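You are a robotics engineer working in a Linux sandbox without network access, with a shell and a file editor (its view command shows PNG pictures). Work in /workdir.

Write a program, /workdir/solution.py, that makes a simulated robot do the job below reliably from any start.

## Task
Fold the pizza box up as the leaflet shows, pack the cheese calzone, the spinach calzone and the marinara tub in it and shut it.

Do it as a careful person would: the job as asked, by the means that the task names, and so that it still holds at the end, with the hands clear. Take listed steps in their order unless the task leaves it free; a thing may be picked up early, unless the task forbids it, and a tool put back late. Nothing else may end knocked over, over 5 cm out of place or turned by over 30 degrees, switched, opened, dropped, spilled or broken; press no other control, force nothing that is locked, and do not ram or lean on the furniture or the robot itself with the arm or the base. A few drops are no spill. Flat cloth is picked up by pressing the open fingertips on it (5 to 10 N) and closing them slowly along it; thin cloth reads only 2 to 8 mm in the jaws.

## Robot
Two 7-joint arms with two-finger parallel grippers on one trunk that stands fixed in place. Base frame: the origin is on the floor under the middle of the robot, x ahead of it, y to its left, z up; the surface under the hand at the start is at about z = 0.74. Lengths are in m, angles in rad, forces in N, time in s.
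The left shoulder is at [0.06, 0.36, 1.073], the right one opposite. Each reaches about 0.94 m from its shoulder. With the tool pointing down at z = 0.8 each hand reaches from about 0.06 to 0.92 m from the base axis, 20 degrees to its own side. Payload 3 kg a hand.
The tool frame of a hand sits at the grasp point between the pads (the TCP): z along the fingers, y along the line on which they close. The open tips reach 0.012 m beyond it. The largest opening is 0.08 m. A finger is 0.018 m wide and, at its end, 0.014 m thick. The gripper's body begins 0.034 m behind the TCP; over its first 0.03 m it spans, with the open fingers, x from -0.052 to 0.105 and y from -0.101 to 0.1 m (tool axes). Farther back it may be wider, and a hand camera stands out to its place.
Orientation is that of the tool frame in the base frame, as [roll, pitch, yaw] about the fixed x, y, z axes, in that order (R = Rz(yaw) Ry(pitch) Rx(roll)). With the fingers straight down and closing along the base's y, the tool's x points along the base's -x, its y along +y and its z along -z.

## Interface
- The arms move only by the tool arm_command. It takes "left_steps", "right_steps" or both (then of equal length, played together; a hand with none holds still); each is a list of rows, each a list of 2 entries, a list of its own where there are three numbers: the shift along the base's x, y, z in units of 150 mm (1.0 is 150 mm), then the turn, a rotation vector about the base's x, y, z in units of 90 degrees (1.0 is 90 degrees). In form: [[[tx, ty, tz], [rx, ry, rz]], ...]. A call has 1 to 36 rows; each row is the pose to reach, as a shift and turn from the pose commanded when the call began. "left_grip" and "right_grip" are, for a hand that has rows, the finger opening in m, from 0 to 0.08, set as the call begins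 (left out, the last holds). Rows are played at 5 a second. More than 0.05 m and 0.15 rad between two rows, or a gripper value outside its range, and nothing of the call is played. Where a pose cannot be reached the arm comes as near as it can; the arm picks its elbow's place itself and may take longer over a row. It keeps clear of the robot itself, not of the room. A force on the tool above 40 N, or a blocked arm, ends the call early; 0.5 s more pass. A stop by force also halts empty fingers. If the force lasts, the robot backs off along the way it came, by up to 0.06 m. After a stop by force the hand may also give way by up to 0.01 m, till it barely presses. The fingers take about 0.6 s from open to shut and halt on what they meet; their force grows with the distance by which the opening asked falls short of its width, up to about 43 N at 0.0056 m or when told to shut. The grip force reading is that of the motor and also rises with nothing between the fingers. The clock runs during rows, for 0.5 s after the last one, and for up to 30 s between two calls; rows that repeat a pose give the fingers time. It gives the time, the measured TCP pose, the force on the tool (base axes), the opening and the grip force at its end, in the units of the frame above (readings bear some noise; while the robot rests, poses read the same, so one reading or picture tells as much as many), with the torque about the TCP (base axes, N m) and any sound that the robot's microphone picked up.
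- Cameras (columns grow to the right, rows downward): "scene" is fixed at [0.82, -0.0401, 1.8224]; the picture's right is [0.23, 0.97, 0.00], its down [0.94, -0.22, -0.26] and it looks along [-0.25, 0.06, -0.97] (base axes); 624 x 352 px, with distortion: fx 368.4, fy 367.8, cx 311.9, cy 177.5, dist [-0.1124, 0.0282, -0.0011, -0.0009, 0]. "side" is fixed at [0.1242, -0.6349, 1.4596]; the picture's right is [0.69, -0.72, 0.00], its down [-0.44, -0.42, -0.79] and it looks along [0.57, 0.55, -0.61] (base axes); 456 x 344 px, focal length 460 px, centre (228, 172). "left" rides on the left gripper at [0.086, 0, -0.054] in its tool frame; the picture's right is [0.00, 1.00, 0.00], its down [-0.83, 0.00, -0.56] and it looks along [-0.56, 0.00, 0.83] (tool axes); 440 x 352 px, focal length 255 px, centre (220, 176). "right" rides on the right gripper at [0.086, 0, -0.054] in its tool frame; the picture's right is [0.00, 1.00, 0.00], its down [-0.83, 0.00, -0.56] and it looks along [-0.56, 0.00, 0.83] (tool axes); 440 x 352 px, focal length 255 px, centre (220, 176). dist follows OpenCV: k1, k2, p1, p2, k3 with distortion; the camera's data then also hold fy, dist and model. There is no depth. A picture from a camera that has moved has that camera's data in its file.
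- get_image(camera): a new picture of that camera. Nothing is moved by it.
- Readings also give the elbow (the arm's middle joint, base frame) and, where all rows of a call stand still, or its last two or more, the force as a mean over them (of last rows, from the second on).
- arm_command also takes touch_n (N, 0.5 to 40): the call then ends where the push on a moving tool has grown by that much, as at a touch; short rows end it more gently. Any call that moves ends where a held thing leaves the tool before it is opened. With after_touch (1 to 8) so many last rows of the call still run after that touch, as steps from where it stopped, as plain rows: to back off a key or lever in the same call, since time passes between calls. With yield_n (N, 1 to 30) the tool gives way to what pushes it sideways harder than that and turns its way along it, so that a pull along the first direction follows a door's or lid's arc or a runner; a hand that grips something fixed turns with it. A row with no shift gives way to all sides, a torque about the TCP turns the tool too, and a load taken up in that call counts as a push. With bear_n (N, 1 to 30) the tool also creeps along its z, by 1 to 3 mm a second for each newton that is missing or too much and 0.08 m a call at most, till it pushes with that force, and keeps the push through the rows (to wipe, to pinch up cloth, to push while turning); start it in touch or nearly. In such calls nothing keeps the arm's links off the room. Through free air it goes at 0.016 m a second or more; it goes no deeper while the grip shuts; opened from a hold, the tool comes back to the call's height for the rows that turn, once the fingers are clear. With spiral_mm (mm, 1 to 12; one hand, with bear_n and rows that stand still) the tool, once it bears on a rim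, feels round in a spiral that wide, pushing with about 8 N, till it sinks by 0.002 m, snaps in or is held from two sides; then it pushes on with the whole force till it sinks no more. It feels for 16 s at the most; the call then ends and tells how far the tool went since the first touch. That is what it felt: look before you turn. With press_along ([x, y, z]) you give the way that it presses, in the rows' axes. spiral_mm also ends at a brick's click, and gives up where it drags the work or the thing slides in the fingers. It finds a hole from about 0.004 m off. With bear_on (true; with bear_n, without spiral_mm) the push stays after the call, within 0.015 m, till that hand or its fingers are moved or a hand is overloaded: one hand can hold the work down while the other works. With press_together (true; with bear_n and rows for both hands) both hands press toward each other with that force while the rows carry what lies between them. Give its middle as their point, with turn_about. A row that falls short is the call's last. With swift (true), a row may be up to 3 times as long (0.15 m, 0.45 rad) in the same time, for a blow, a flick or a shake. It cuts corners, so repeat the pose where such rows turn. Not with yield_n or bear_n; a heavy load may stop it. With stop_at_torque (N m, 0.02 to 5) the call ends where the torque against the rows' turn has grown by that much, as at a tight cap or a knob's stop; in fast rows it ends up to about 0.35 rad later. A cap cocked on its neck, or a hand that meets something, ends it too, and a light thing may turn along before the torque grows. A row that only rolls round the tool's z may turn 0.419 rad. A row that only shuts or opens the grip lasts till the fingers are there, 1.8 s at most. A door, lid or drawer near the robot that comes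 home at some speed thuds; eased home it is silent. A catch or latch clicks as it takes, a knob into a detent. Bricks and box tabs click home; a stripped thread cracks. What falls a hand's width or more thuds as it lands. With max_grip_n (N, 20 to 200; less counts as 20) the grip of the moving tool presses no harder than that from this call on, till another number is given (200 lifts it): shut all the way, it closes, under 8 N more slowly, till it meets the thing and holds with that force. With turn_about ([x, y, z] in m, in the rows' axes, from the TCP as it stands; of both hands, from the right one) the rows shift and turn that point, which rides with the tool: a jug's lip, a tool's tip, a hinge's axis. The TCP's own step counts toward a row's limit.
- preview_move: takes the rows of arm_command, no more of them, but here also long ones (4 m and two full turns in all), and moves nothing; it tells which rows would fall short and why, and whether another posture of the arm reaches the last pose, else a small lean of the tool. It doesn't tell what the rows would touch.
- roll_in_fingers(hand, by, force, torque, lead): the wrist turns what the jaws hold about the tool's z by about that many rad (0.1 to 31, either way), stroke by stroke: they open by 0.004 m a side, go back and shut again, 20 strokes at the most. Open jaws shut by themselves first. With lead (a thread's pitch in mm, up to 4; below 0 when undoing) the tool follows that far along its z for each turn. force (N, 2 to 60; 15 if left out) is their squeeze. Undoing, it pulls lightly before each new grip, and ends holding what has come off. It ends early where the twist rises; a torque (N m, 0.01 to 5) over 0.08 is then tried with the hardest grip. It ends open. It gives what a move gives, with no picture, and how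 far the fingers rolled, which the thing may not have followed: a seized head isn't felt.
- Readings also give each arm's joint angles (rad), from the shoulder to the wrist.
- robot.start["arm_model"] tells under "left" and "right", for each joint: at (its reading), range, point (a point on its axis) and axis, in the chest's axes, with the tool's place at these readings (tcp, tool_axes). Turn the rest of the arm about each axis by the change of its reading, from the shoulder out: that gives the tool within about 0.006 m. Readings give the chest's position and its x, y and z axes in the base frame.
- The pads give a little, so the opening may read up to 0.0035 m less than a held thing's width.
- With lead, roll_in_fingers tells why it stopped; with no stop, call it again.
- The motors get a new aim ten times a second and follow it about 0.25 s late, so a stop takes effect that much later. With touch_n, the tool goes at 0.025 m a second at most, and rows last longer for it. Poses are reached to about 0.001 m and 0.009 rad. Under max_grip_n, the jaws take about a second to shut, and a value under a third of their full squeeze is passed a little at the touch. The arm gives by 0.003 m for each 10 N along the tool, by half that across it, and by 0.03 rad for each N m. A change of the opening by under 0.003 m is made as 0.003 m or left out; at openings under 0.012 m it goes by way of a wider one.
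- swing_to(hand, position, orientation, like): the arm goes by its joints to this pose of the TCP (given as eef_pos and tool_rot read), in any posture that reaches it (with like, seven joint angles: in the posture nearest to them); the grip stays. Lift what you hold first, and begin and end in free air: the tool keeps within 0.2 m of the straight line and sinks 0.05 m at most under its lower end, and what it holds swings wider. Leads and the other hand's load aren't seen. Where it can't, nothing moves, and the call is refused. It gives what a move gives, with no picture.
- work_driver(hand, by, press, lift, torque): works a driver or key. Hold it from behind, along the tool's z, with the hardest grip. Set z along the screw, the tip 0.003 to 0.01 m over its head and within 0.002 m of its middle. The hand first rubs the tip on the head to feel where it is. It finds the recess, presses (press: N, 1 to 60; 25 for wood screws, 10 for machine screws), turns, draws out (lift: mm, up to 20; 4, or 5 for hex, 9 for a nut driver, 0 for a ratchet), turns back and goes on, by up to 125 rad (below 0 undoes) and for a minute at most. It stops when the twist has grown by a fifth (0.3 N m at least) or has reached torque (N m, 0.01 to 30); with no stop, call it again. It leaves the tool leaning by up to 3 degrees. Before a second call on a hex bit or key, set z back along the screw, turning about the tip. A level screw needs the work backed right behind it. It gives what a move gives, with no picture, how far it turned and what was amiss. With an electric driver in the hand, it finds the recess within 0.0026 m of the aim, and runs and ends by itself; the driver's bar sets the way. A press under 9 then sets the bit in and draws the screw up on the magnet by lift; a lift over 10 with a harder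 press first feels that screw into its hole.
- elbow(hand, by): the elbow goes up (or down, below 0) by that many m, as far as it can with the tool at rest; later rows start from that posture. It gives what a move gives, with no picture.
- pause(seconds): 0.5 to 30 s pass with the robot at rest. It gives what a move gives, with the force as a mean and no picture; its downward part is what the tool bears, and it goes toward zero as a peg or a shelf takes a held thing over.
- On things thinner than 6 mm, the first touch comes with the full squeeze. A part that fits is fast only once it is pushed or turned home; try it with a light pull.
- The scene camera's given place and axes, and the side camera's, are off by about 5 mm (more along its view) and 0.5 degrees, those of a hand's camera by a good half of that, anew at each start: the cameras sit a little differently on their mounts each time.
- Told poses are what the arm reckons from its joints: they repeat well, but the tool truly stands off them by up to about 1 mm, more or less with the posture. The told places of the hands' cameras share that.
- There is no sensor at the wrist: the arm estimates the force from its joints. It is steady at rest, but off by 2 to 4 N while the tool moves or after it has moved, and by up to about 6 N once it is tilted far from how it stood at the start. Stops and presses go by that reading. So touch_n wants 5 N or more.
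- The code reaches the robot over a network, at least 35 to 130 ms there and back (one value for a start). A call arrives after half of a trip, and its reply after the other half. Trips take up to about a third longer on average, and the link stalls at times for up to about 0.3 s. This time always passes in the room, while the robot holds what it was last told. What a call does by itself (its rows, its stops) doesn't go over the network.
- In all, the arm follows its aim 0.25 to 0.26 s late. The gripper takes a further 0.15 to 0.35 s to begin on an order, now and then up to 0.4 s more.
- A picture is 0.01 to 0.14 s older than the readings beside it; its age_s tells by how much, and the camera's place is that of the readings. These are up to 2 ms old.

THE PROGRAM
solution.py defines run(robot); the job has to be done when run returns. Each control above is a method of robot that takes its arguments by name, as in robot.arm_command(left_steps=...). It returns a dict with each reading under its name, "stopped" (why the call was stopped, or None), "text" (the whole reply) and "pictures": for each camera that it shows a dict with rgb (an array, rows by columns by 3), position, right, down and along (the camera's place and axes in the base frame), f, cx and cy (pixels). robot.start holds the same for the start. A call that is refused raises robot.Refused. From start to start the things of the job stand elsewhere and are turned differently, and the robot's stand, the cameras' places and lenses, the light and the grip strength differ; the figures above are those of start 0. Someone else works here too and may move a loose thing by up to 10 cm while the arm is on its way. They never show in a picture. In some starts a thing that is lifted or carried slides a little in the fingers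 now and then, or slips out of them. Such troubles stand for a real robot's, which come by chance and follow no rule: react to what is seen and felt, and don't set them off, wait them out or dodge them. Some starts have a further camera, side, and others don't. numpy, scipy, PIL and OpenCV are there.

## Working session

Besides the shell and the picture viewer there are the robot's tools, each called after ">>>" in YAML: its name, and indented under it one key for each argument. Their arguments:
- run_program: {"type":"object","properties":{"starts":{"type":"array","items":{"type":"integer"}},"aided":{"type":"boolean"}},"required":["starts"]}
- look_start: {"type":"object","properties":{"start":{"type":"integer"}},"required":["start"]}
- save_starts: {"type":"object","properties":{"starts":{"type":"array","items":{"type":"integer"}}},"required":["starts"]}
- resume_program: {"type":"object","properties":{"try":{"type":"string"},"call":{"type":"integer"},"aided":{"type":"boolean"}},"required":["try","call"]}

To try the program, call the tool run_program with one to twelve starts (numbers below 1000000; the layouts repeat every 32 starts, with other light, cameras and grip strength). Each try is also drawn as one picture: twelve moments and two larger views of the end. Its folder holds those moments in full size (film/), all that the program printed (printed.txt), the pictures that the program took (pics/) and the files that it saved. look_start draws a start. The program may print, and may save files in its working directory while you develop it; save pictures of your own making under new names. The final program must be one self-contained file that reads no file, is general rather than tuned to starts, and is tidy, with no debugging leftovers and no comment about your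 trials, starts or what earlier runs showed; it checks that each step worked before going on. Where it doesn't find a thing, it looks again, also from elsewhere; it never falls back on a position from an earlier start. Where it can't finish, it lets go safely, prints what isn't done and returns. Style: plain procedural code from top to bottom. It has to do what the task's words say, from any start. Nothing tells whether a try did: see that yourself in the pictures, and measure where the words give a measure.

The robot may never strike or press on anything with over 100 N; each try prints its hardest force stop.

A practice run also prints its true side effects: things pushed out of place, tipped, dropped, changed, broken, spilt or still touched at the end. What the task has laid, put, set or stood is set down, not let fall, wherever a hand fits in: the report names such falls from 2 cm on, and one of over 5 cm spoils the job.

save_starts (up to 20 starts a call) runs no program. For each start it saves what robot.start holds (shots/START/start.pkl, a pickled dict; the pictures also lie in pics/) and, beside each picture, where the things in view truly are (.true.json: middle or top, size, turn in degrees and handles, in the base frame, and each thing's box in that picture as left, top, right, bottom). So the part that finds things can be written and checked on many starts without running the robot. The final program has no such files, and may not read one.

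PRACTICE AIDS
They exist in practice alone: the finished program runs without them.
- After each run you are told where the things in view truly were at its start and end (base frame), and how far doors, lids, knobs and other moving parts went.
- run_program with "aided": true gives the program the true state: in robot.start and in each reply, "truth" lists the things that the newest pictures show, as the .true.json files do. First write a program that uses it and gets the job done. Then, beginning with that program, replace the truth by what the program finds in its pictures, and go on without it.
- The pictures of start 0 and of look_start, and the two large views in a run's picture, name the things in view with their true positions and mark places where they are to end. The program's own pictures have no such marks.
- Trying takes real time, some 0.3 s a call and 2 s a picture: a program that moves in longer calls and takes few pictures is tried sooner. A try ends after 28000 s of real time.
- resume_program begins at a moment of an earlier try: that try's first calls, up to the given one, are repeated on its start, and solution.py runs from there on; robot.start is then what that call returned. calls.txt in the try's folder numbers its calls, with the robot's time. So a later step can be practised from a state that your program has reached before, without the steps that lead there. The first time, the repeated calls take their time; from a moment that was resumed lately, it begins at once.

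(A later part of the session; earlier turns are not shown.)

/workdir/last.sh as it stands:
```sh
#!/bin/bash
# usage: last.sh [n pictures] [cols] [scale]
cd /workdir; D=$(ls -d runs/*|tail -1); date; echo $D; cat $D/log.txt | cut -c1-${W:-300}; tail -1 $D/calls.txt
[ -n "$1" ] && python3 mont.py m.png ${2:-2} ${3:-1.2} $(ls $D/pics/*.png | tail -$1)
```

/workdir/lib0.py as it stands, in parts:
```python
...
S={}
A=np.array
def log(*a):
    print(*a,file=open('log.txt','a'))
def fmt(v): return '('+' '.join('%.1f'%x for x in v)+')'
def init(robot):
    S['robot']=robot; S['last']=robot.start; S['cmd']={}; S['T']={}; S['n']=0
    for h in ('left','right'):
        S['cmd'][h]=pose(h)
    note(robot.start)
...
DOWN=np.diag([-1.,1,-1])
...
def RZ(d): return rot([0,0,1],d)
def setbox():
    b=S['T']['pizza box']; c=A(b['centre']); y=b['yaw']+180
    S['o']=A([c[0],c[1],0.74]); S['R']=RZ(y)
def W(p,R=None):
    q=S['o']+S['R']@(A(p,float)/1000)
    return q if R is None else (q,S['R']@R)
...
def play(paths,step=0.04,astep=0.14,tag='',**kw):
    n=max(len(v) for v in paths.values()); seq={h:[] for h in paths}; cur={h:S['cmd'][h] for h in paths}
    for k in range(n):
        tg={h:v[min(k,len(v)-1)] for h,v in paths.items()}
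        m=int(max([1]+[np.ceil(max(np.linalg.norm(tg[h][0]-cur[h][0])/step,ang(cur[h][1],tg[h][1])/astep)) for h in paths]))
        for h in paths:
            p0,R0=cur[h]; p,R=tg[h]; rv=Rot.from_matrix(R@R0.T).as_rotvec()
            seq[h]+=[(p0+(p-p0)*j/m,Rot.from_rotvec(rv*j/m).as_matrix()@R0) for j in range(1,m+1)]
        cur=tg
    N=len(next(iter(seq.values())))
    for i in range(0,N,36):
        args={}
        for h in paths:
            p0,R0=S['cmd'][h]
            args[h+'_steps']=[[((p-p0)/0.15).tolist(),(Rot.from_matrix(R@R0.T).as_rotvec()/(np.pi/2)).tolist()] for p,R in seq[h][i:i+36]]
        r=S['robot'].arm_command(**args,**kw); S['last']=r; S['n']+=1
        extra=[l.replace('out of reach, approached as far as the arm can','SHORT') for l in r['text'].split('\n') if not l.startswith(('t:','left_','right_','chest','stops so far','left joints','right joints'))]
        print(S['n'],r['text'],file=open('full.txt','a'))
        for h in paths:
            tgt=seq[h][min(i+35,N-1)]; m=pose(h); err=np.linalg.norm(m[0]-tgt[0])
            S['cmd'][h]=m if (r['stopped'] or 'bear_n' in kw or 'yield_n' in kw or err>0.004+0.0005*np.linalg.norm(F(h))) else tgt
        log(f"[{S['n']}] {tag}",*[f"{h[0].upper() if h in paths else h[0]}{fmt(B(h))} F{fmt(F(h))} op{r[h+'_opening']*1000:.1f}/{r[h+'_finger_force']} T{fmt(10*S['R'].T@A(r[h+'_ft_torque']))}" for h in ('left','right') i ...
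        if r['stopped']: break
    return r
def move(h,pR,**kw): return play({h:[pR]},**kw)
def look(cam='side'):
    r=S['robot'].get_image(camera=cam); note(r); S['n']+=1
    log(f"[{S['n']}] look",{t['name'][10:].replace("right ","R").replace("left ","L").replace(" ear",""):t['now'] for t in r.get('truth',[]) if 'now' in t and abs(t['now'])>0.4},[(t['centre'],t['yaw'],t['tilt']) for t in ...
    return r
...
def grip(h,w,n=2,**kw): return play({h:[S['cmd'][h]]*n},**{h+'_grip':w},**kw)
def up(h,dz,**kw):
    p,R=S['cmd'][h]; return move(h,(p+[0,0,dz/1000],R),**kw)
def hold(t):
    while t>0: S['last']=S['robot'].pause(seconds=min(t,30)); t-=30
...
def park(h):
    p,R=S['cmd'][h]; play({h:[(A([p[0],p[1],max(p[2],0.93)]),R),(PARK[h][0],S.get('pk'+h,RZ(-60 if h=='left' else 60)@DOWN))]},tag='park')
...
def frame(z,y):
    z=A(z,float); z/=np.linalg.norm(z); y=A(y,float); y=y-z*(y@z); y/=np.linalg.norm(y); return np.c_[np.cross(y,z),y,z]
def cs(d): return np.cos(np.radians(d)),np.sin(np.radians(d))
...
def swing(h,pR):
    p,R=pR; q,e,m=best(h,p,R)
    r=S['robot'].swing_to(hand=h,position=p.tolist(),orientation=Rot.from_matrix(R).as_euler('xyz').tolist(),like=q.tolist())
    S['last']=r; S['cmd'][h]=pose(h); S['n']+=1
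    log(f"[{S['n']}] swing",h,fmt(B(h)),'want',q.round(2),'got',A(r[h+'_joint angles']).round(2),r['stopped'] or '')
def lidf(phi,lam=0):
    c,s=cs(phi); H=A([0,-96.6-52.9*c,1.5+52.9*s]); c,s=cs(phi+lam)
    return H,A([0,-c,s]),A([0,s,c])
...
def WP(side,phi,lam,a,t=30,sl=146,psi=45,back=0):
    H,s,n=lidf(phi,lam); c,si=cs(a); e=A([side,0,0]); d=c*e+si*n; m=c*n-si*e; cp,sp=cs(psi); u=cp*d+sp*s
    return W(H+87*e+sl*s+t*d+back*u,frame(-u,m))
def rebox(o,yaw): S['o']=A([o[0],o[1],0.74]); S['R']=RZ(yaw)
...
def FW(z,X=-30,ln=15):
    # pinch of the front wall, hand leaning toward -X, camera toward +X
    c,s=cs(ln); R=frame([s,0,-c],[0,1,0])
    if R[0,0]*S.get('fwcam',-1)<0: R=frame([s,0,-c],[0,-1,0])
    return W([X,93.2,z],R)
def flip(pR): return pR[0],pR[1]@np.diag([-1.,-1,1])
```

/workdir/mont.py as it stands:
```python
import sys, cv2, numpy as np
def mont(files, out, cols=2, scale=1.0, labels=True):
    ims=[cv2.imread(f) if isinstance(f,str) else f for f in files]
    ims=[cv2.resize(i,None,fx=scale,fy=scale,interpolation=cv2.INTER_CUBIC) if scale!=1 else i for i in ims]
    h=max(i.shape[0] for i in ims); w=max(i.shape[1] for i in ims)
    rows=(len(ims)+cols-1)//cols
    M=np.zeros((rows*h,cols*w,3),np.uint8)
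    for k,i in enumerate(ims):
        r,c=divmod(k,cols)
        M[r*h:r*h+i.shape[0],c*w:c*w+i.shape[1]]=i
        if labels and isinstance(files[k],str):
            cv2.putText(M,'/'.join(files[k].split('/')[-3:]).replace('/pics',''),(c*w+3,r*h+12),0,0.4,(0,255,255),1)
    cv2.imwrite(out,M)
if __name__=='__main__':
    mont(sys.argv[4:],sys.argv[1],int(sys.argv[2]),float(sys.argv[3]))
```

```bash
cd /workdir; W=420 ./last.sh 9 3 0.9
```

```text
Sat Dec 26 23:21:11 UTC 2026
runs/030_start27
[1]  L(0.5 -86.2 54.7) F(1.2 0.4 -0.3) op0.0/22.1 T(-0.2 -0.4 -1.3) r(-0.6 -285.2 191.7) F(-0.7 -1.8 -1.7) op2.5/31.8 T(0.8 -0.9 -0.3)  
[2]  L(0.5 -85.9 134.3) F(-0.2 1.5 0.0) op0.0/22.2 T(-3.2 -2.7 -0.3) r(-0.3 -285.3 191.5) F(-0.3 -1.5 -1.6) op2.5/31.8 T(1.4 -0.9 -0.4)  
[3] look {'lid flap': 4.3, 'back wall': 27.0, 'Rback': 83.4, 'Lback': 82.6, 'lid': 7.3, 'Llid wing': 0.8, 'Rside': 89.3, 'Lside': 88.9, 'wall top': 85.3, 'inner wall': 93.8} [([0.531, -0.076, 0.753], 159.0, 6)]
(array([ 0.9341,  0.6148, -0.242 ,  2.2031,  0.4162,  0.1021, -0.0236]), np.float64(2.1709252446310592e-05), np.float64(0.6780787132258496)) [0.565, 0.686, 0.382, 1.648, -0.316, 0.873, -0.85]
[4]  L(-30.8 93.5 79.8) F(-0.1 1.9 0.7) op39.9/0.0 T(-1.6 -1.9 -0.5) r(-0.5 -303.1 191.6) F(-0.8 -1.5 -1.5) op2.5/32.2 T(-0.9 0.2 0.8)  
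[5]  L(-30.3 92.8 36.9) F(1.0 2.0 1.5) op39.9/0.1 T(-3.0 -1.2 -1.3) r(-0.5 -303.2 191.6) F(-0.7 -1.7 -1.4) op2.5/32.3 T(-1.3 0.4 0.3)  
[6]  L(-30.3 92.4 37.3) F(0.7 0.7 1.4) op9.5/32.0 T(-6.8 -1.6 0.7) r(-0.6 -302.7 191.1) F(-1.0 -0.2 -3.0) op2.5/31.8 T(-0.9 0.5 0.0)  
[7] look {'lid flap': 2.1, 'inner wall': 97.0, 'wall top': 83.5, 'Rside': 88.9, 'lid': 9.9, 'Lside': 88.8, 'Llid wing': 0.8, 'Rback': 83.0, 'Lback': 82.8, 'back wall': 28.7} [([0.53, -0.079, 0.75], 159.0, 4)]
[8]  L(-30.4 93.9 36.8) F(0.7 3.7 -0.7) op9.2/31.6 T(-1.1 1.3 2.2) r(-0.5 -286.9 192.0) F(-1.4 -2.9 -1.2) op2.5/32.0 T(0.0 0.0 -0.6)  
[9] look {'lid flap': -2.4, 'inner wall': 99.8, 'wall top': 80.6, 'Rside': 88.8, 'lid': 11.0, 'Lside': 88.8, 'Llid wing': 0.8, 'Rback': 84.4, 'Lback': 84.4, 'back wall': 36.1} [([0.525, -0.092, 0.743], 159.0, 1)]
[10]  l(-24.0 94.4 37.2) F(0.8 3.1 -0.1) op9.2/31.8 T(-0.9 -1.6 1.6) R(-0.2 -198.1 251.0) F(-2.0 -2.6 -1.5) op2.5/31.7 T(0.6 -1.2 -4.6)  
[11] look {'inner wall': 100.0, 'wall top': 80.5, 'Rside': 88.8, 'lid': 12.9, 'Lside': 88.8, 'Llid wing': 0.8, 'Rback': 86.9, 'back wall': 57.3, 'Lback': 86.9} [([0.525, -0.093, 0.744], 159.0, 1)]
[12]  l(-24.1 94.6 37.7) F(-0.4 1.7 1.1) op9.2/31.9 T(-1.5 -4.4 0.6) R(-0.1 -59.3 268.1) F(1.3 -2.6 -0.4) op2.7/31.8 T(1.0 -1.2 -3.8)  
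[13] look {'inner wall': 100.0, 'wall top': 80.4, 'Rside': 88.8, 'lid': 11.2, 'Lside': 88.8, 'Llid wing': 0.8, 'Rback': 89.6, 'back wall': 89.2, 'Lback': 89.6} [([0.525, -0.093, 0.744], 159.0, 1)]
[14]  l(-24.2 94.2 37.5) F(0.0 0.2 2.5) op9.2/31.9 T(0.5 1.0 0.5) R(-0.1 -303.3 174.4) F(-0.1 -0.7 -0.4) op2.5/32.2 T(-2.8 0.1 -1.1)  
[15] look {'inner wall': 100.2, 'wall top': 80.2, 'Rside': 88.7, 'Lside': 88.7, 'Llid wing': 0.8, 'Rback': 84.9, 'Lback': 84.9, 'back wall': 40.3} [([0.524, -0.093, 0.743], 159.0, 1)]
[16]  l(-24.3 94.5 37.3) F(-1.1 0.9 1.8) op9.2/32.2 T(0.3 -0.2 -1.2) R(-0.6 -248.6 169.1) F(3.0 -1.8 -1.0) op2.7/32.1 T(1.8 -1.2 -6.7)  
[17] look {'lid flap': 111.4, 'inner wall': 100.6, 'wall top': 79.7, 'lid': 1.9, 'Rside': 88.7, 'Llid wing': 0.8, 'Lside': 88.7, 'Rback': 84.6, 'back wall': 38.9, 'Lback': 84.6} [([0.524, -0.093, 0.743], 159.0, 1)]
[18] look {'lid flap': 111.3, 'inner wall': 100.7, 'wall top': 79.7, 'lid': 1.8, 'Rside': 88.7, 'Llid wing': 0.7, 'Lside': 88.7, 'Rback': 84.6, 'back wall': 39.0, 'Lback': 84.6} [([0.523, -0.093, 0.742], 159.0, 1)]
[19]  l(-24.3 94.0 37.3) F(-0.6 1.4 2.2) op9.2/31.9 T(-2.2 2.6 -0.7) R(-0.8 -272.2 186.0) F(-0.1 -1.1 -1.7) op2.7/32.3 T(-0.8 -3.4 -4.3)  
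[20]  l(-24.1 94.5 37.1) F(0.5 1.3 2.3) op9.2/31.6 T(-1.6 2.0 -0.3) R(-0.2 -272.1 186.0) F(-1.1 -0.2 -2.3) op39.7/0.0 T(0.2 -0.5 -1.5)  
[21]  l(-24.0 94.2 37.0) F(-0.5 2.4 1.5) op9.2/32.2 T(-3.2 -0.4 -1.5) R(-0.5 -260.6 251.8) F(0.6 -1.7 -1.9) op39.7/0.1 T(1.0 1.1 -0.3)  
[22] look {'inner wall': 100.9, 'wall top': 79.5, 'lid flap': 60.5, 'Rside': 88.7, 'Lside': 88.7, 'lid': -0.7, 'Rback': 84.0, 'Llid wing': 0.7, 'Lback': 84.0, 'back wall': 35.6} [([0.523, -0.093, 0.742], 159.0, 0)]
[23] park l(-24.1 94.8 37.2) F(0.9 2.1 1.4) op9.2/32.3 T(-0.8 0.5 -1.3) R(79.7 -512.5 309.6) F(-1.1 -0.7 -1.1) op39.7/0.1 T(-1.8 0.5 -0.4)  
[24] look {'inner wall': 100.9, 'wall top': 79.5, 'Rside': 88.7, 'Lside': 88.7, 'Rback': 84.0, 'Lback': 84.0, 'back wall': 35.3, 'lid flap': 60.5, 'lid': -0.8, 'Llid wing': 0.7} [([0.523, -0.093, 0.742], 159.0, 0)]
[25]  L(-30.4 92.4 38.0) F(-0.8 1.1 0.6) op9.2/32.2 T(0.4 -0.2 0.7) r(570.0 -130.4 309.6) F(0.8 -0.8 -1.4) op39.7/0.1 T(-0.3 -0.2 -1.5)  
[26]  L(-30.4 92.3 37.1) F(-0.7 0.9 0.4) op9.2/32.0 T(1.3 1.0 1.6) r(570.0 -130.4 309.6) F(0.7 -0.8 -1.3) op39.7/0.0 T(-0.4 -0.3 -1.5)  
[27]  L(-30.4 92.3 37.1) F(-0.8 1.0 0.3) op30.2/0.0 T(0.9 0.3 1.6) r(570.0 -130.4 309.6) F(0.7 -0.7 -1.4) op39.7/0.0 T(-0.4 -0.3 -1.5)  
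[28]  L(-30.3 92.7 146.8) F(0.3 2.4 3.1) op30.2/0.2 T(-2.5 1.4 -1.4) r(569.9 -130.2 309.5) F(0.8 -1.0 -1.4) op39.7/0.0 T(-0.6 -0.7 -1.7)  
[29] look {'wall top': 78.9, 'inner wall': 100.2, 'front wall': 89.6, 'Rfront': 89.6, 'Rside': 88.7, 'Lside': 88.6, 'Rback': 83.8, 'Lback': 83.7, 'back wall': 34.2, 'lid': -0.9} [([0.549, -0.03, 0.741], 90.0, 0)]
[30] look {'wall top': 78.9, 'inner wall': 100.2, 'front wall': 89.6, 'Rfront': 89.6, 'Rside': 88.7, 'Lside': 88.6, 'Rback': 83.8, 'Lback': 83.7, 'back wall': 34.2, 'lid': -0.9} [([0.549, -0.03, 0.741], 90.0, 0)]
left 0 [(array([-0.5803,  0.6657,  0.7065,  2.7372,  1.6409,  1.1638,  2.0011]), np.float64(6.834365241341639e-05), np.float64(0.07583529048187909)), (array([ 0.3105,  0.1251,  0.2291,  2.6526,  1.2279,  0.9195, -3.4466]), np.float64(7.401894584872006e-05), np.float64(0.2011368441590884)), (array([ 0.0679,  0.3814,  0.716 ,  2.2707, -0.0345,  1.178 , -2.3734]), np.float64(1.3758154834410016e-05), np.float64(0.7661550
left 1 [(array([-0.2827,  0.5506,  0.4651,  2.7418,  1.7191,  1.3496, -1.1226]), np.float64(3.500322972817601e-05), np.float64(0.2950845928042609)), (array([ 0.537 ,  0.1223,  0.0036,  2.6509,  1.2458,  0.9436, -0.314 ]), np.float64(2.2822087571830524e-05), np.float64(0.3859848391847227)), (array([0.5691, 0.296 , 0.2155, 2.2688, 0.1469, 1.1876, 0.6185]), np.float64(8.649662924750577e-06), np.float64(0.768052549891789
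right 0 [(array([-0.0162,  0.4801,  0.0411,  2.7713,  1.5928,  1.554 , -1.0991]), np.float64(3.420321153232647e-05), np.float64(0.26561183817304146)), (array([ 0.4189,  0.0701, -0.0388,  2.7239,  1.1251,  0.9905, -0.3642]), np.float64(2.6205557651766555e-05), np.float64(0.3130156883372486)), (array([0.4789, 0.2042, 0.2117, 2.4071, 0.111 , 1.1524, 0.5437]), np.float64(1.218420591694116e-05), np.float64(0.6297798681655
right 1 [(array([-0.0423,  0.4805,  0.0637,  2.7715,  1.588 ,  1.543 ,  2.0421]), np.float64(7.285877394000616e-05), np.float64(0.03482438524542664)), (array([ 0.2528,  0.07  ,  0.1264,  2.7251,  1.1172,  0.9808, -3.5008]), np.float64(7.519966055311483e-05), np.float64(0.14695149751062786)), (array([ 0.0866,  0.2413,  0.5978,  2.4086,  0.0188,  1.1468, -2.5197]), np.float64(2.0652194142018683e-05), np.float64(0.62830
285 641.6 s pause
```

View /workdir/m.png

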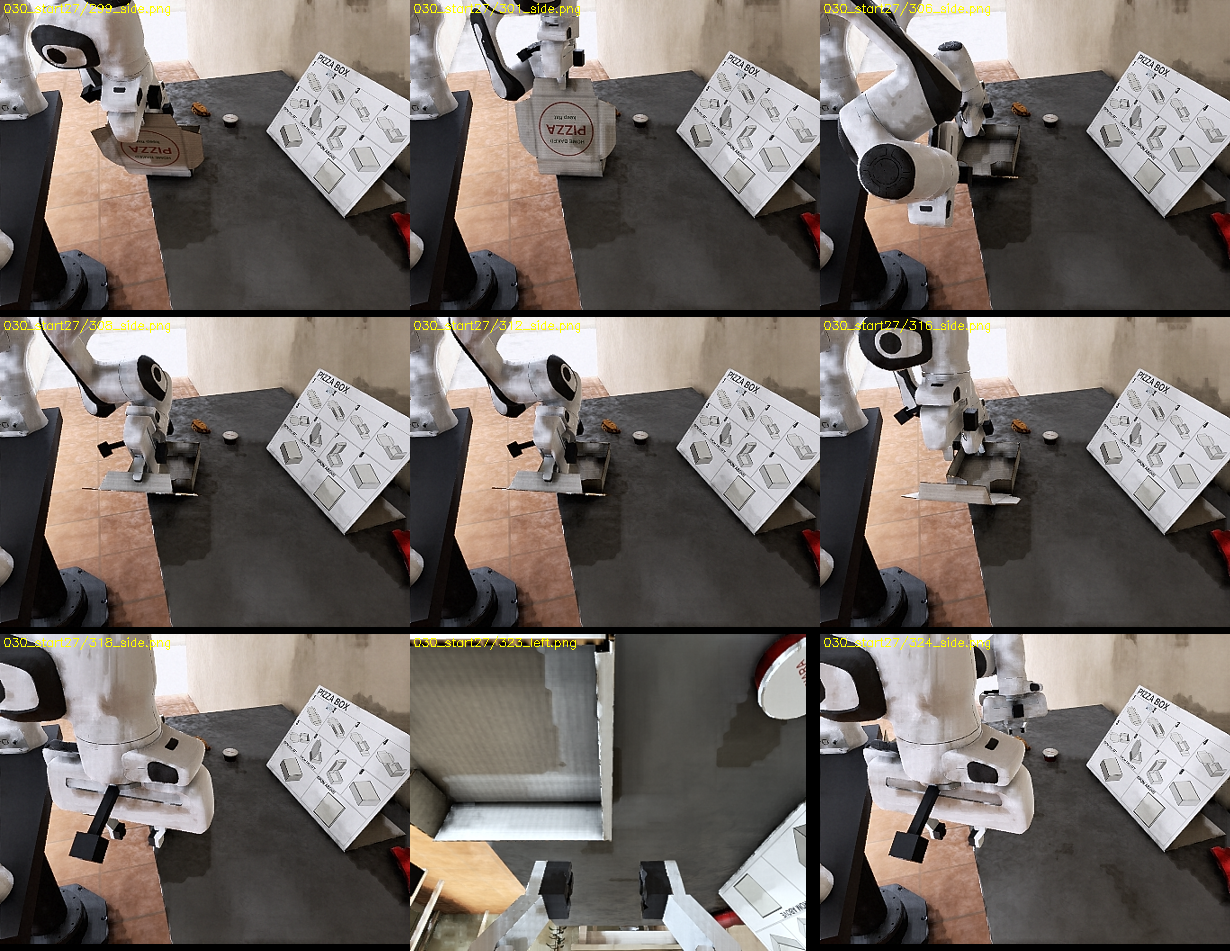

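```bash
cd /workdir; cp e1.py stageH.py
cat >> lib0.py <<'E'
def WG(h,phi,lam,a,back=0,t=28):
    return flip(WP(-1,phi,lam,a,t,90,0,back)) if h=='left' else WP(1,phi,lam,a,t,145,0,back)
def HD(p,yaw): return A(p,float),RZ(yaw)@DOWN
E
cat > e1.py <<'E'
def run(robot):
    init(robot); look('left'); setbox(); S['both']=1; phi,lam=34.2,-0.5
    H=('left','right')
    for h in H:
        if h=='left': move(h,W([-200,-100,260],S['cmd'][h][1]))
        swing(h,WG(h,phi,lam,45,130))
    play({h:[WG(h,phi,lam,20,100),WG(h,phi,lam,0,60)] for h in H},left_grip=0.05,right_grip=0.05); look('left'); look('right')
    play({h:[WG(h,phi,lam,0)] for h in H},step=0.02); play({h:[WG(h,phi,lam,0)]*4 for h in H},left_grip=0,right_grip=0)
    def to(a0,a1): play({h:[WG(h,phi,lam,x) for x in np.linspace(a,b,17)[1:]] for h,a,b in zip(H,a0,a1)},tag=str(a1)); look('scene')
    to((0,0),(115,20)); hold(35); to((115,20),(55,55)); to((55,55),(50,112)); hold(35); to((50,112),(55,55))
    play({h:[WG(h,phi,lam,55)]*2 for h in H},left_grip=0.04,right_grip=0.04)
    play({h:[WG(h,phi,lam,55,90)] for h in H}); park('right'); look('scene'); hold(0.5)
    h='left'; t=S['T']['cheese calzone']; c=A(t['centre']); yaw=(t['yaw']+90)%180-90
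    move(h,(S['cmd'][h][0]+[0,0,0.05],S['cmd'][h][1])); swing(h,HD([c[0],c[1],0.92],yaw)); look(h)
    move(h,HD([c[0],c[1],0.80],yaw),left_grip=0.07); look(h); move(h,HD([c[0],c[1],0.74+0.02],yaw),step=0.02)
    for w in (52,48,45,42): grip(h,w/1000,3); look(h)
    up(h,15); look(h); log(S['T']['cheese calzone']); up(h,-15); grip(h,0.07); up(h,60); look(h); hold(0.5)
E
cat lib0.py e1.py > solution.py
```

```text
(no output)
```

>>> resume_program:
  try: "030_start27"
  call: 285
  aided: true

```text
start 27: the program ran to its end; ended at 770 s after 47 calls; force stops 0; side effects: none; picture: runs/031_start27/film.png
truly, at the start (base frame, m): pizza box middle [0.569, -0.17, 0.741], turned -179.0 degrees; cheese calzone middle [0.502, 0.194, 0.753], turned 73.0 degrees; pizza box inside top [0.569, -0.172, 0.743], turned -179.0 degrees; spinach calzone middle [0.688, 0.154, 0.753], turned 103.0 degrees; marinara tub middle [0.771, 0.033, 0.754], turned 139.0 degrees; pizza box right side middle [0.451, -0.172, 0.741], turned to -0.0 degrees (shut 90.0, open 0.0); pizza box right back ear middle [0.452, -0.294, 0.741], turned to 0.0 degrees (shut 90.0, open 0.0); pizza box back wall middle [0.571, -0.293, 0.741], turned to -0.0 degrees (shut 90.0, open 0.0); pizza box right front ear middle [0.45, -0.049, 0.741], turned to -0.0 degrees (shut 90.0, open 0.0); pizza box front wall middle [0.568, -0.047, 0.741], turned to -0.0 degrees (shut 90.0, open 0.0); pizza box left side middle [0.687, -0.169, 0.741], turned to 0.0 degrees (shut 90.0, open 0.0); pizza box left back ear middle [0.689, -0.291, 0.741], turned to 0.0 degrees (shut 90.0, open 0.0); pizza box lid middle [0.572, -0.411, 0.741], turned to 0.0 degrees (shut 90.0, open 0.0); pizza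 box right lid wing middle [0.464, -0.416, 0.741], turned to 0.0 degrees (shut 90.0, open 0.0); pizza box wall top middle [0.567, -0.017, 0.741], turned to -0.0 degrees (shut 90.0, open 0.0); pizza box inner wall middle [0.567, 0.012, 0.741], turned to -0.0 degrees (shut 90.0, open 0.0)
truly, at the end (base frame, m): pizza box middle [0.55, -0.031, 0.741], turned 90.0 degrees; cheese calzone middle [0.503, 0.194, 0.753], turned 73.0 degrees; pizza box inside top [0.548, -0.031, 0.743], turned 90.0 degrees; spinach calzone middle [0.688, 0.154, 0.753], turned 103.0 degrees; marinara tub middle [0.771, 0.033, 0.754], turned 139.0 degrees; pizza box right side middle [0.55, 0.062, 0.768], turned to 88.6 degrees (shut 90.0, open 0.0); pizza box right back ear middle [0.454, 0.033, 0.769], turned to 83.5 degrees (shut 90.0, open 0.0); pizza box right lid wing middle [0.339, 0.069, 0.837], turned to 54.8 degrees (shut 90.0, open 0.0); pizza box back wall middle [0.431, -0.03, 0.756], turned to 33.6 degrees (shut 90.0, open 0.0); pizza box wall top middle [0.643, -0.031, 0.795], turned to 78.9 degrees (shut 90.0, open 0.0); pizza box inner wall middle [0.64, -0.031, 0.77], turned to 100.2 degrees (shut 90.0, open 0.0); pizza box front wall middle [0.647, -0.031, 0.768], turned to 89.6 degrees (shut 90.0, open 0.0); pizza box lid middle [0.332, -0.03, 0.821], turned to -0.6 degrees (shut 90.0, open 0.0); pizza box left back ear middle [0.453, -0.093, 0.769], turned to 83.5 degrees (shut 90.0, open 0.0); pizza box left side middle [0.549, -0.123, 0.768], turned to 88.6 degrees (shut 90.0, open 0.0); pizza box lid flap middle [0.257, -0.03, 0.892], turned to 60.5 degrees (shut 90.0, open 0.0)
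truly, parts that move: pizza box right side turns from 90 (shut) to 0 (open) degrees: -0 at the start, -0 to 89.4 on the way, 88.6 at the end; pizza box right back ear turns from 90 (shut) to 0 (open) degrees: 0 at the start, 0 to 89.6 on the way, 83.5 at the end; pizza box back wall turns from 90 (shut) to 0 (open) degrees: -0 at the start, -0 to 90 on the way, 33.6 at the end; pizza box right front ear turns from 90 (shut) to 0 (open) degrees: -0 at the start, -0 to 89.6 on the way, 89.6 at the end; pizza box front wall turns from 90 (shut) to 0 (open) degrees: -0 at the start, -0 to 89.6 on the way, 89.6 at the end; pizza box left side turns from 90 (shut) to 0 (open) degrees: 0 at the start, 0 to 88.9 on the way, 88.6 at the end; pizza box left back ear turns from 90 (shut) to 0 (open) degrees: 0 at the start, 0 to 118.3 on the way, 83.5 at the end; pizza box lid turns from 90 (shut) to 0 (open) degrees: 0 at the start, -0.9 to 12.9 on the way, -0.6 at the end
```

```bash
cd /workdir; W=330 ./last.sh; D=$(ls -d runs/*|tail -1); python3 mont.py m.png 4 0.75 $(ls $D/pics/*.png | sed -n '2,10p;14,16p')
```

```text
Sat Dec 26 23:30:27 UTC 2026
runs/031_start27
[1] look {'wall top': 78.9, 'inner wall': 100.2, 'front wall': 89.6, 'Rfront': 89.6, 'Rside': 88.7, 'Lside': 88.6, 'Rback': 83.8, 'Lback': 83.7, 'back wall': 34.2, 'lid': -0.9} [([0.549, -0.03, 0.741], 90.0, 0)]
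[2]  L(-199.7 -100.0 259.7) F(-0.5 2.4 -0.7) op30.2/0.0 T(-0.1 -0.4 1.5) r(570.3 -129.2 309.4) F(1.0 -1.3 -1.6) op39.7/0.1 T(2.1 -0.5 -2.1)  
[3] swing left (-198.3 -153.0 174.1) want [ 0.3   0.04 -0.13  2.57  0.97  1.19 -0.27] got [ 0.21  0.04 -0.03  2.57  0.97  1.19 -0.27] 
[4] swing right (198.6 -199.2 204.6) want [ 0.05 -0.18 -0.04  2.72  0.82  1.29 -0.27] got [ 0.02 -0.18 -0.01  2.72  0.83  1.3  -0.28] 
[5]  L(-175.4 -214.9 81.6) F(0.1 1.0 1.1) op50.2/0.1 T(-2.4 2.4 -0.7) R(174.5 -261.6 111.9) F(1.8 1.4 -2.7) op49.8/0.1 T(1.1 1.7 0.8)  
[6] look {'Llid wing': 0.7, 'Rback': 83.8, 'lid': -0.9, 'lid flap': 60.5, 'back wall': 34.2, 'Lback': 83.7, 'Rside': 88.7, 'Lside': 88.6, 'inner wall': 100.2, 'wall top': 78.9} [([0.549, -0.03, 0.741], 90.0, 0)]
[7] look {'Llid wing': 0.7, 'Rback': 83.8, 'lid': -0.9, 'lid flap': 60.5, 'back wall': 34.2, 'Lback': 83.7, 'Rside': 88.7, 'Lside': 88.6, 'inner wall': 100.2, 'wall top': 78.9} [([0.549, -0.03, 0.741], 90.0, 0)]
[8]  L(-115.4 -216.0 81.1) F(1.0 1.8 -2.8) op50.2/0.0 T(-2.7 -0.6 -1.4) R(114.9 -260.5 111.6) F(1.6 1.1 -2.1) op49.8/0.0 T(-0.2 -2.1 1.7)  
[9]  L(-115.3 -216.0 81.2) F(0.9 1.7 -2.6) op2.7/32.4 T(-2.4 -1.0 -1.5) R(115.2 -261.0 111.4) F(1.2 1.1 -1.9) op2.5/32.1 T(-1.3 -2.2 0.9)  
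[10] (115, 20) L(-75.4 -200.8 102.9) F(2.3 0.9 2.3) op2.7/32.0 T(1.1 -1.4 1.1) R(113.2 -254.8 119.8) F(0.4 1.5 -3.9) op2.7/32.3 T(0.3 1.2 -5.3)  
[11] look {'Rlid wing': 114.3, 'Llid wing': 17.9, 'lid flap': 60.5, 'Rback': 83.5, 'back wall': 33.5, 'Lback': 83.5, 'Rside': 88.6, 'Lside': 88.6, 'wall top': 78.9, 'inner wall': 100.2} [([0.551, -0.031, 0.742], 90.0, 0)]
[12] (55, 55) L(-103.5 -202.3 100.6) F(-0.3 2.5 -1.0) op2.7/32.1 T(0.1 2.7 -2.1) R(103.3 -247.4 131.1) F(3.0 -0.6 -1.3) op2.5/31.8 T(0.6 0.9 -4.0)  
[13] look {'Rlid wing': 56.2, 'Llid wing': 53.1, 'lid flap': 60.5, 'Rback': 83.4, 'back wall': 33.3, 'Lback': 83.4, 'Rside': 88.6, 'Lside': 88.6, 'wall top': 78.9, 'inner wall': 100.2} [([0.551, -0.029, 0.742], 90.0, 1)]
[14] (50, 112) L(-105.6 -203.1 99.2) F(2.2 1.7 0.0) op2.7/31.9 T(1.4 3.4 -1.4) R(76.6 -245.9 133.4) F(1.8 0.8 0.0) op2.5/32.0 T(-1.3 2.3 -3.7)  
[15] look {'Rlid wing': 50.7, 'Llid wing': 110.7, 'lid flap': 60.5, 'Rback': 83.5, 'back wall': 33.2, 'Lback': 83.4, 'Rside': 88.6, 'Lside': 88.6, 'wall top': 78.9, 'inner wall': 100.2} [([0.55, -0.03, 0.742], 90.0, 0)]
[16] (55, 55) L(-103.7 -202.3 100.6) F(3.1 2.0 0.8) op2.7/32.0 T(-0.2 2.2 -2.6) R(102.8 -247.9 130.7) F(-1.1 0.5 -2.4) op2.5/32.1 T(0.7 -2.5 -0.8)  
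[17] look {'Rlid wing': 55.3, 'Llid wing': 54.7, 'lid flap': 60.5, 'Rback': 83.5, 'back wall': 33.5, 'Lback': 83.5, 'Rside': 88.6, 'Lside': 88.6, 'wall top': 78.9, 'inner wall': 100.2} [([0.55, -0.03, 0.742], 90.0, 0)]
[18]  L(-103.6 -202.4 100.6) F(2.6 2.6 -0.8) op39.7/0.0 T(-0.4 2.5 -2.3) R(102.9 -248.0 130.7) F(-0.1 -0.3 -1.5) op39.7/0.1 T(0.1 -2.5 -0.5)  
[19]  L(-155.9 -161.5 162.3) F(2.8 2.2 1.5) op39.7/0.0 T(1.3 5.4 -2.8) R(154.6 -207.2 192.4) F(0.0 -1.0 -1.3) op39.7/0.0 T(-0.4 0.9 -2.3)  
[20] park l(-155.2 -161.6 162.0) F(2.3 1.3 0.7) op39.7/0.1 T(1.8 4.3 -1.9) R(570.1 -128.6 309.7) F(0.4 -1.1 -1.4) op39.7/0.0 T(-1.1 -0.5 -0.5)  
[21] look {'Rlid wing': 54.8, 'Rback': 83.5, 'lid': -0.6, 'lid flap': 60.5, 'back wall': 33.6, 'Rside': 88.6, 'Lback': 83.5, 'Llid wing': 54.7, 'wall top': 78.9, 'inner wall': 100.2, 'Lside': 88.6} [([0.55, -0.031, 0.741], 90.0, 0)]
[22]  L(-155.1 -162.1 212.1) F(0.8 2.9 -0.9) op39.7/0.1 T(0.3 3.3 -1.4) r(569.9 -128.4 309.8) F(1.5 -0.4 -1.7) op39.7/0.1 T(-0.5 0.4 -0.3)  
[23] swing left (-224.1 -47.5 179.9) want [ 0.28  0.02  0.08  2.48 -0.    0.64  1.64] got [0.32 0.02 0.04 2.48 0.   0.64 1.63] 
[24] look {'Rside': 88.6, 'Rlid wing': 54.8, 'Rback': 83.5, 'back wall': 33.6, 'wall top': 78.9, 'lid': -0.6, 'inner wall': 100.2, 'front wall': 89.6, 'Lback': 83.5, 'lid flap': 60.5, 'Lside': 88.6} [([0.55, -0.031, 0.741], 90.0, 0)]
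[25]  L(-224.0 -46.3 59.8) F(-1.0 1.5 1.8) op69.7/0.0 T(-0.1 -1.5 0.9) r(569.9 -128.6 310.0) F(1.4 -0.3 -1.1) op39.7/0.1 T(0.7 2.2 -0.9)  
[26] look {'Rside': 88.6, 'Rback': 83.5, 'Rlid wing': 54.8, 'back wall': 33.6, 'inner wall': 100.2, 'wall top': 78.9, 'front wall': 89.6, 'lid': -0.6, 'Lback': 83.5, 'Lside': 88.6, 'lid flap': 60.5} [([0.55, -0.031, 0.741], 90.0, 0)]
[27]  L(-223.8 -46.6 20.1) F(-0.2 2.8 1.3) op69.7/0.1 T(-0.8 2.5 -1.2) r(569.9 -128.7 310.0) F(1.6 -0.5 -1.2) op39.7/0.0 T(0.1 1.3 -1.4)  
[28]  L(-223.7 -46.7 20.0) F(-0.3 2.6 1.1) op51.7/0.0 T(-1.7 1.4 -1.5) r(569.9 -128.6 309.9) F(1.6 -0.4 -1.3) op39.7/0.1 T(-0.0 1.3 -1.4)  
[29] look {'Rside': 88.6, 'Rback': 83.5, 'Rlid wing': 54.8, 'back wall': 33.6, 'inner wall': 100.2, 'front wall': 89.6, 'wall top': 78.9, 'lid': -0.6, 'Lback': 83.5, 'Lside': 88.6, 'lid flap': 60.5} [([0.55, -0.031, 0.741], 90.0, 0)]
[30]  L(-223.8 -46.7 20.0) F(-0.3 2.6 1.2) op47.7/0.1 T(-1.7 1.4 -1.5) r(569.9 -128.6 309.9) F(1.6 -0.4 -1.3) op39.7/0.0 T(0.1 1.3 -1.5)  
[31] look {'Rside': 88.6, 'Rback': 83.5, 'Rlid wing': 54.8, 'back wall': 33.6, 'inner wall': 100.2, 'front wall': 89.6, 'wall top': 78.9, 'lid': -0.6, 'Lback': 83.5, 'Lside': 88.6, 'lid flap': 60.5} [([0.55, -0.031, 0.741], 90.0, 0)]
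[32]  L(-223.8 -46.7 20.0) F(-0.4 2.7 1.1) op45.8/3.8 T(-1.7 1.3 -1.6) r(569.9 -128.6 309.9) F(1.6 -0.5 -1.4) op39.7/0.1 T(0.2 1.3 -1.5)  
[33] look {'Rside': 88.6, 'Rback': 83.5, 'Rlid wing': 54.8, 'back wall': 33.6, 'inner wall': 100.2, 'front wall': 89.6, 'wall top': 78.9, 'lid': -0.6, 'Lback': 83.5, 'Lside': 88.6, 'lid flap': 60.5} [([0.55, -0.031, 0.741], 90.0, 0)]
[34]  L(-223.8 -46.7 20.0) F(-0.2 2.8 1.2) op44.7/12.8 T(-1.6 1.4 -1.7) r(569.9 -128.6 309.9) F(1.5 -0.5 -1.3) op39.7/0.0 T(0.1 1.2 -1.5)  
[35] look {'Rside': 88.6, 'Rback': 83.5, 'Rlid wing': 54.8, 'back wall': 33.6, 'inner wall': 100.2, 'front wall': 89.6, 'wall top': 78.9, 'lid': -0.6, 'Lback': 83.5, 'Lside': 88.6, 'lid flap': 60.5} [([0.55, -0.031, 0.741], 90.0, 0)]
[36]  L(-223.8 -46.7 34.9) F(-1.4 0.6 0.0) op44.7/12.9 T(1.6 -1.3 -1.2) r(569.9 -128.5 309.9) F(1.6 -0.5 -1.4) op39.7/0.0 T(0.6 0.6 -0.5)  
[37] look {'Rside': 88.6, 'Rback': 83.5, 'Rlid wing': 54.8, 'back wall': 33.6, 'inner wall': 100.2, 'wall top': 78.9, 'front wall': 89.6, 'lid': -0.6, 'Lback': 83.5, 'Lside': 88.6, 'lid flap': 60.5} [([0.55, -0.031, 0.741], 90.0, 0)]
{'name': 'cheese calzone', 'centre': [0.502, 0.194, 0.768], 'size': [0.104, 0.046, 0.026], 'yaw': 73.0, 'tilt': 0, 'foot_top_z': [0.755, 0.781]}
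[38]  L(-223.8 -46.4 19.9) F(0.1 1.6 1.6) op44.7/12.7 T(0.3 1.2 0.6) r(569.8 -128.6 310.0) F(1.6 -0.8 -1.5) op39.7/0.1 T(1.0 0.3 0.1)  
[39]  L(-223.7 -46.4 20.0) F(-0.2 1.5 2.5) op69.7/0.1 T(0.3 0.7 -0.1) r(569.9 -128.6 309.9) F(1.6 -0.6 -1.6) op39.7/0.1 T(0.9 0.4 0.1)  
[40]  L(-223.3 -46.9 79.3) F(-0.1 1.8 1.6) op69.7/0.1 T(0.7 -0.7 -0.4) r(569.9 -128.3 309.8) F(1.6 -0.4 -1.9) op39.7/0.0 T(1.3 -0.4 -1.2)  
[41] look {'Rside': 88.6, 'Rback': 83.5, 'Rlid wing': 54.8, 'back wall': 33.6, 'wall top': 78.9, 'inner wall': 100.2, 'front wall': 89.6, 'lid': -0.6, 'Lback': 83.5, 'Lside': 88.6, 'lid flap': 60.5} [([0.55, -0.031, 0.741], 90.0, 0)]
332 769.8 s pause
```

View /workdir/m.png

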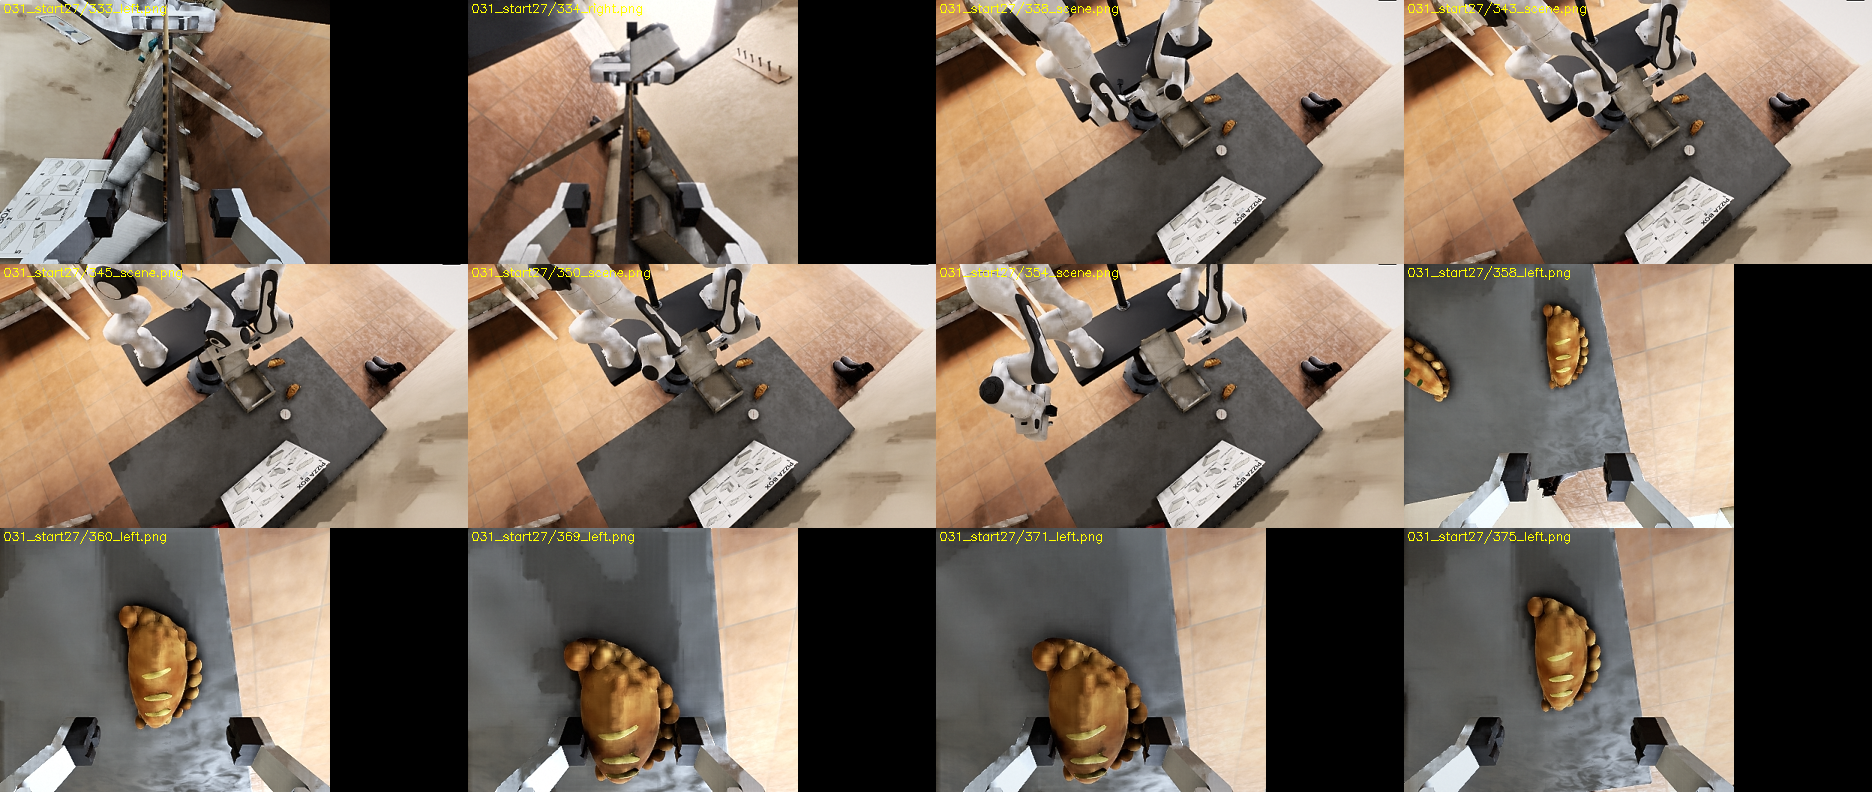

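```bash
cd /workdir; cp e1.py stageI.py
python3 - <<'E'
s=open('lib0.py').read()
s=s.replace("for t in r.get('truth',[]) if 'now' in t and abs(t['now'])>0.4}","for t in r.get('truth',[]) if 'now' in t and abs(t['now'])>0.4 and (not S.get('only') or any(k in t['name'] for k in S['only']))}")
s=s.replace(" T{fmt(10*S['R'].T@A(r[h+'_ft_torque']))}","")
s+='''
def PU(side,phi,lam,Xc,sl=125,t=26,g=45):
    H,s,n=lidf(phi,lam); c,si=cs(g); d=A([-side*si,0,-c]); u=A([-side*c,0,si])
    R=frame(d,[0,1,0])
    if R[:,0]@u>0: R=frame(d,[0,-1,0])
    return W(H+sl*s+t*n+[side*Xc,0,0]-12*d-9*u,R)
'''
open('lib0.py','w').write(s)
E
cat > e1.py <<'E'
def run(robot):
    init(robot); rebox((0.55,-0.031),-90); look('scene'); setbox(); S['only']=('lid','back wall')
    h='left'
    for name,X,Y,w,z in (('cheese calzone',-42,-26,44.3,21),('spinach calzone',42,-26,44.3,21),('marinara tub',0,50,51,24)):
        t=S['T'][name]; c=A(t['centre']); yaw=(t['yaw']+90)%180-90 if 'cal' in name else 0
        move(h,HD([c[0],c[1],0.86],yaw),left_grip=0.07); move(h,HD([c[0],c[1],0.74+z/1000],yaw),step=0.02); grip(h,w/1000,4); up(h,85)
        p=W([X,Y,z+88]); move(h,HD(p,0)); move(h,HD(W([X,Y,z+12]),0),step=0.02); move(h,HD(W([X,Y,z+3.5]),0),step=0.005); grip(h,(w+9)/1000,3); up(h,90); look(h); log(S['T'][name])
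    hold(0.5)
    H=('left','right'); S['both']=1; SD={'left':-1,'right':1}
    move(h,W([-150,0,220],S['cmd'][h][1]))
    for h in H: swing(h,PU(SD[h],33.6,0,200))
    def go(L,**kw): play({h:[PU(SD[h],*x) for x in L] for h in H},**kw); look('scene')
    go([(33.6,0,125)],left_grip=0,right_grip=0)
    go([(33.6,0,105),(36,1,97),(38,2,92)],step=0.006)
    go([(p,2+6*(p-38)/50,92) for p in np.linspace(38,88,10)],step=0.015)
    go([(89,l,92) for l in np.linspace(8,35,6)],step=0.015)
    go([(89,35,88),(89,42,84)],step=0.004); look('left')
    go([(89,l,84) for l in np.linspace(42,68,6)],step=0.008); look('left')
    hold(35); go([(89,68,100)],step=0.005); look('left'); hold(20); look('scene'); hold(0.5)
E
cat lib0.py e1.py > solution.py
```

```text
(no output)
```

>>> resume_program:
  try: "031_start27"
  call: 332
  aided: true

```text
start 27: the program ran to its end; ended at 895 s after 57 calls; force stops 0; side effects: none; picture: runs/032_start27/film.png
truly, at the start (base frame, m): pizza box middle [0.569, -0.17, 0.741], turned -179.0 degrees; cheese calzone middle [0.502, 0.194, 0.753], turned 73.0 degrees; pizza box inside top [0.569, -0.172, 0.743], turned -179.0 degrees; spinach calzone middle [0.688, 0.154, 0.753], turned 103.0 degrees; marinara tub middle [0.771, 0.033, 0.754], turned 139.0 degrees; pizza box right side middle [0.451, -0.172, 0.741], turned to -0.0 degrees (shut 90.0, open 0.0); pizza box right back ear middle [0.452, -0.294, 0.741], turned to 0.0 degrees (shut 90.0, open 0.0); pizza box back wall middle [0.571, -0.293, 0.741], turned to -0.0 degrees (shut 90.0, open 0.0); pizza box right front ear middle [0.45, -0.049, 0.741], turned to -0.0 degrees (shut 90.0, open 0.0); pizza box front wall middle [0.568, -0.047, 0.741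], turned to -0.0 degrees (shut 90.0, open 0.0); pizza box left side middle [0.687, -0.169, 0.741], turned to 0.0 degrees (shut 90.0, open 0.0); pizza box left back ear middle [0.689, -0.291, 0.741], turned to 0.0 degrees (shut 90.0, open 0.0); pizza box lid middle [0.572, -0.411, 0.741], turned to 0.0 degrees (shut 90.0, open 0.0); pizza box right lid wing middle [0.464, -0.416, 0.741], turned to 0.0 degrees (shut 90.0, open 0.0); pizza box wall top middle [0.567, -0.017, 0.741], turned to -0.0 degrees (shut 90.0, open 0.0); pizza box inner wall middle [0.567, 0.012, 0.741], turned to -0.0 degrees (shut 90.0, open 0.0)
truly, at the end (base frame, m): pizza box middle [0.555, -0.031, 0.741], turned 90.0 degrees; spinach calzone middle [0.688, 0.154, 0.753], turned 103.0 degrees; marinara tub middle [0.606, -0.028, 0.757], turned 139.0 degrees; pizza box right lid wing middle [0.549, 0.057, 0.831], turned to 86.5 degrees (shut 90.0, open 0.0); pizza box left lid wing middle [0.549, -0.12, 0.831], turned to 86.5 degrees (shut 90.0, open 0.0); pizza box right side middle [0.555, 0.061, 0.768], turned to 88.6 degrees (shut 90.0, open 0.0); pizza box left side middle [0.555, -0.124, 0.768], turned to 88.6 degrees (shut 90.0, open 0.0); pizza box lid middle [0.535, -0.031, 0.846], turned to 55.2 degrees (shut 90.0, open 0.0); pizza box wall top middle [0.649, -0.031, 0.795], turned to 78.9 degrees (shut 90.0, open 0.0); pizza box lid flap middle [0.63, -0.031, 0.888], turned to 60.5 degrees (shut 90.0, open 0.0); pizza box inner wall middle [0.645, -0.031, 0.77], turned to 100.2 degrees (shut 90.0, open 0.0); pizza box front wall middle [0.652, -0.031, 0.768], turned to 89.6 degrees (shut 90.0, open 0.0); pizza box back wall middle [0.459, -0.031, 0.768], turned to 90.4 degrees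 (shut 90.0, open 0.0); box leaflet middle [0.985, -0.248, 0.873], turned -87.0 degrees
truly, parts that move: pizza box right side turns from 90 (shut) to 0 (open) degrees: -0 at the start, -0 to 88.7 on the way, 88.6 at the end; pizza box right back ear turns from 90 (shut) to 0 (open) degrees: 0 at the start, 0 to 90 on the way, 90 at the end; pizza box back wall turns from 90 (shut) to 0 (open) degrees: -0 at the start, -0 to 90.5 on the way, 90.4 at the end; pizza box right front ear turns from 90 (shut) to 0 (open) degrees: -0 at the start, -0 to 89.7 on the way, 89.7 at the end; pizza box front wall turns from 90 (shut) to 0 (open) degrees: -0 at the start, -0 to 89.6 on the way, 89.6 at the end; pizza box left side turns from 90 (shut) to 0 (open) degrees: 0 at the start, 0 to 88.6 on the way, 88.6 at the end; pizza box left back ear turns from 90 (shut) to 0 (open) degrees: 0 at the start, 0 to 90 on the way, 90 at the end; pizza box lid turns from 90 (shut) to 0 (open) degrees: 0 at the start, -1.3 to 55.4 on the way, 55.2 at the end
```

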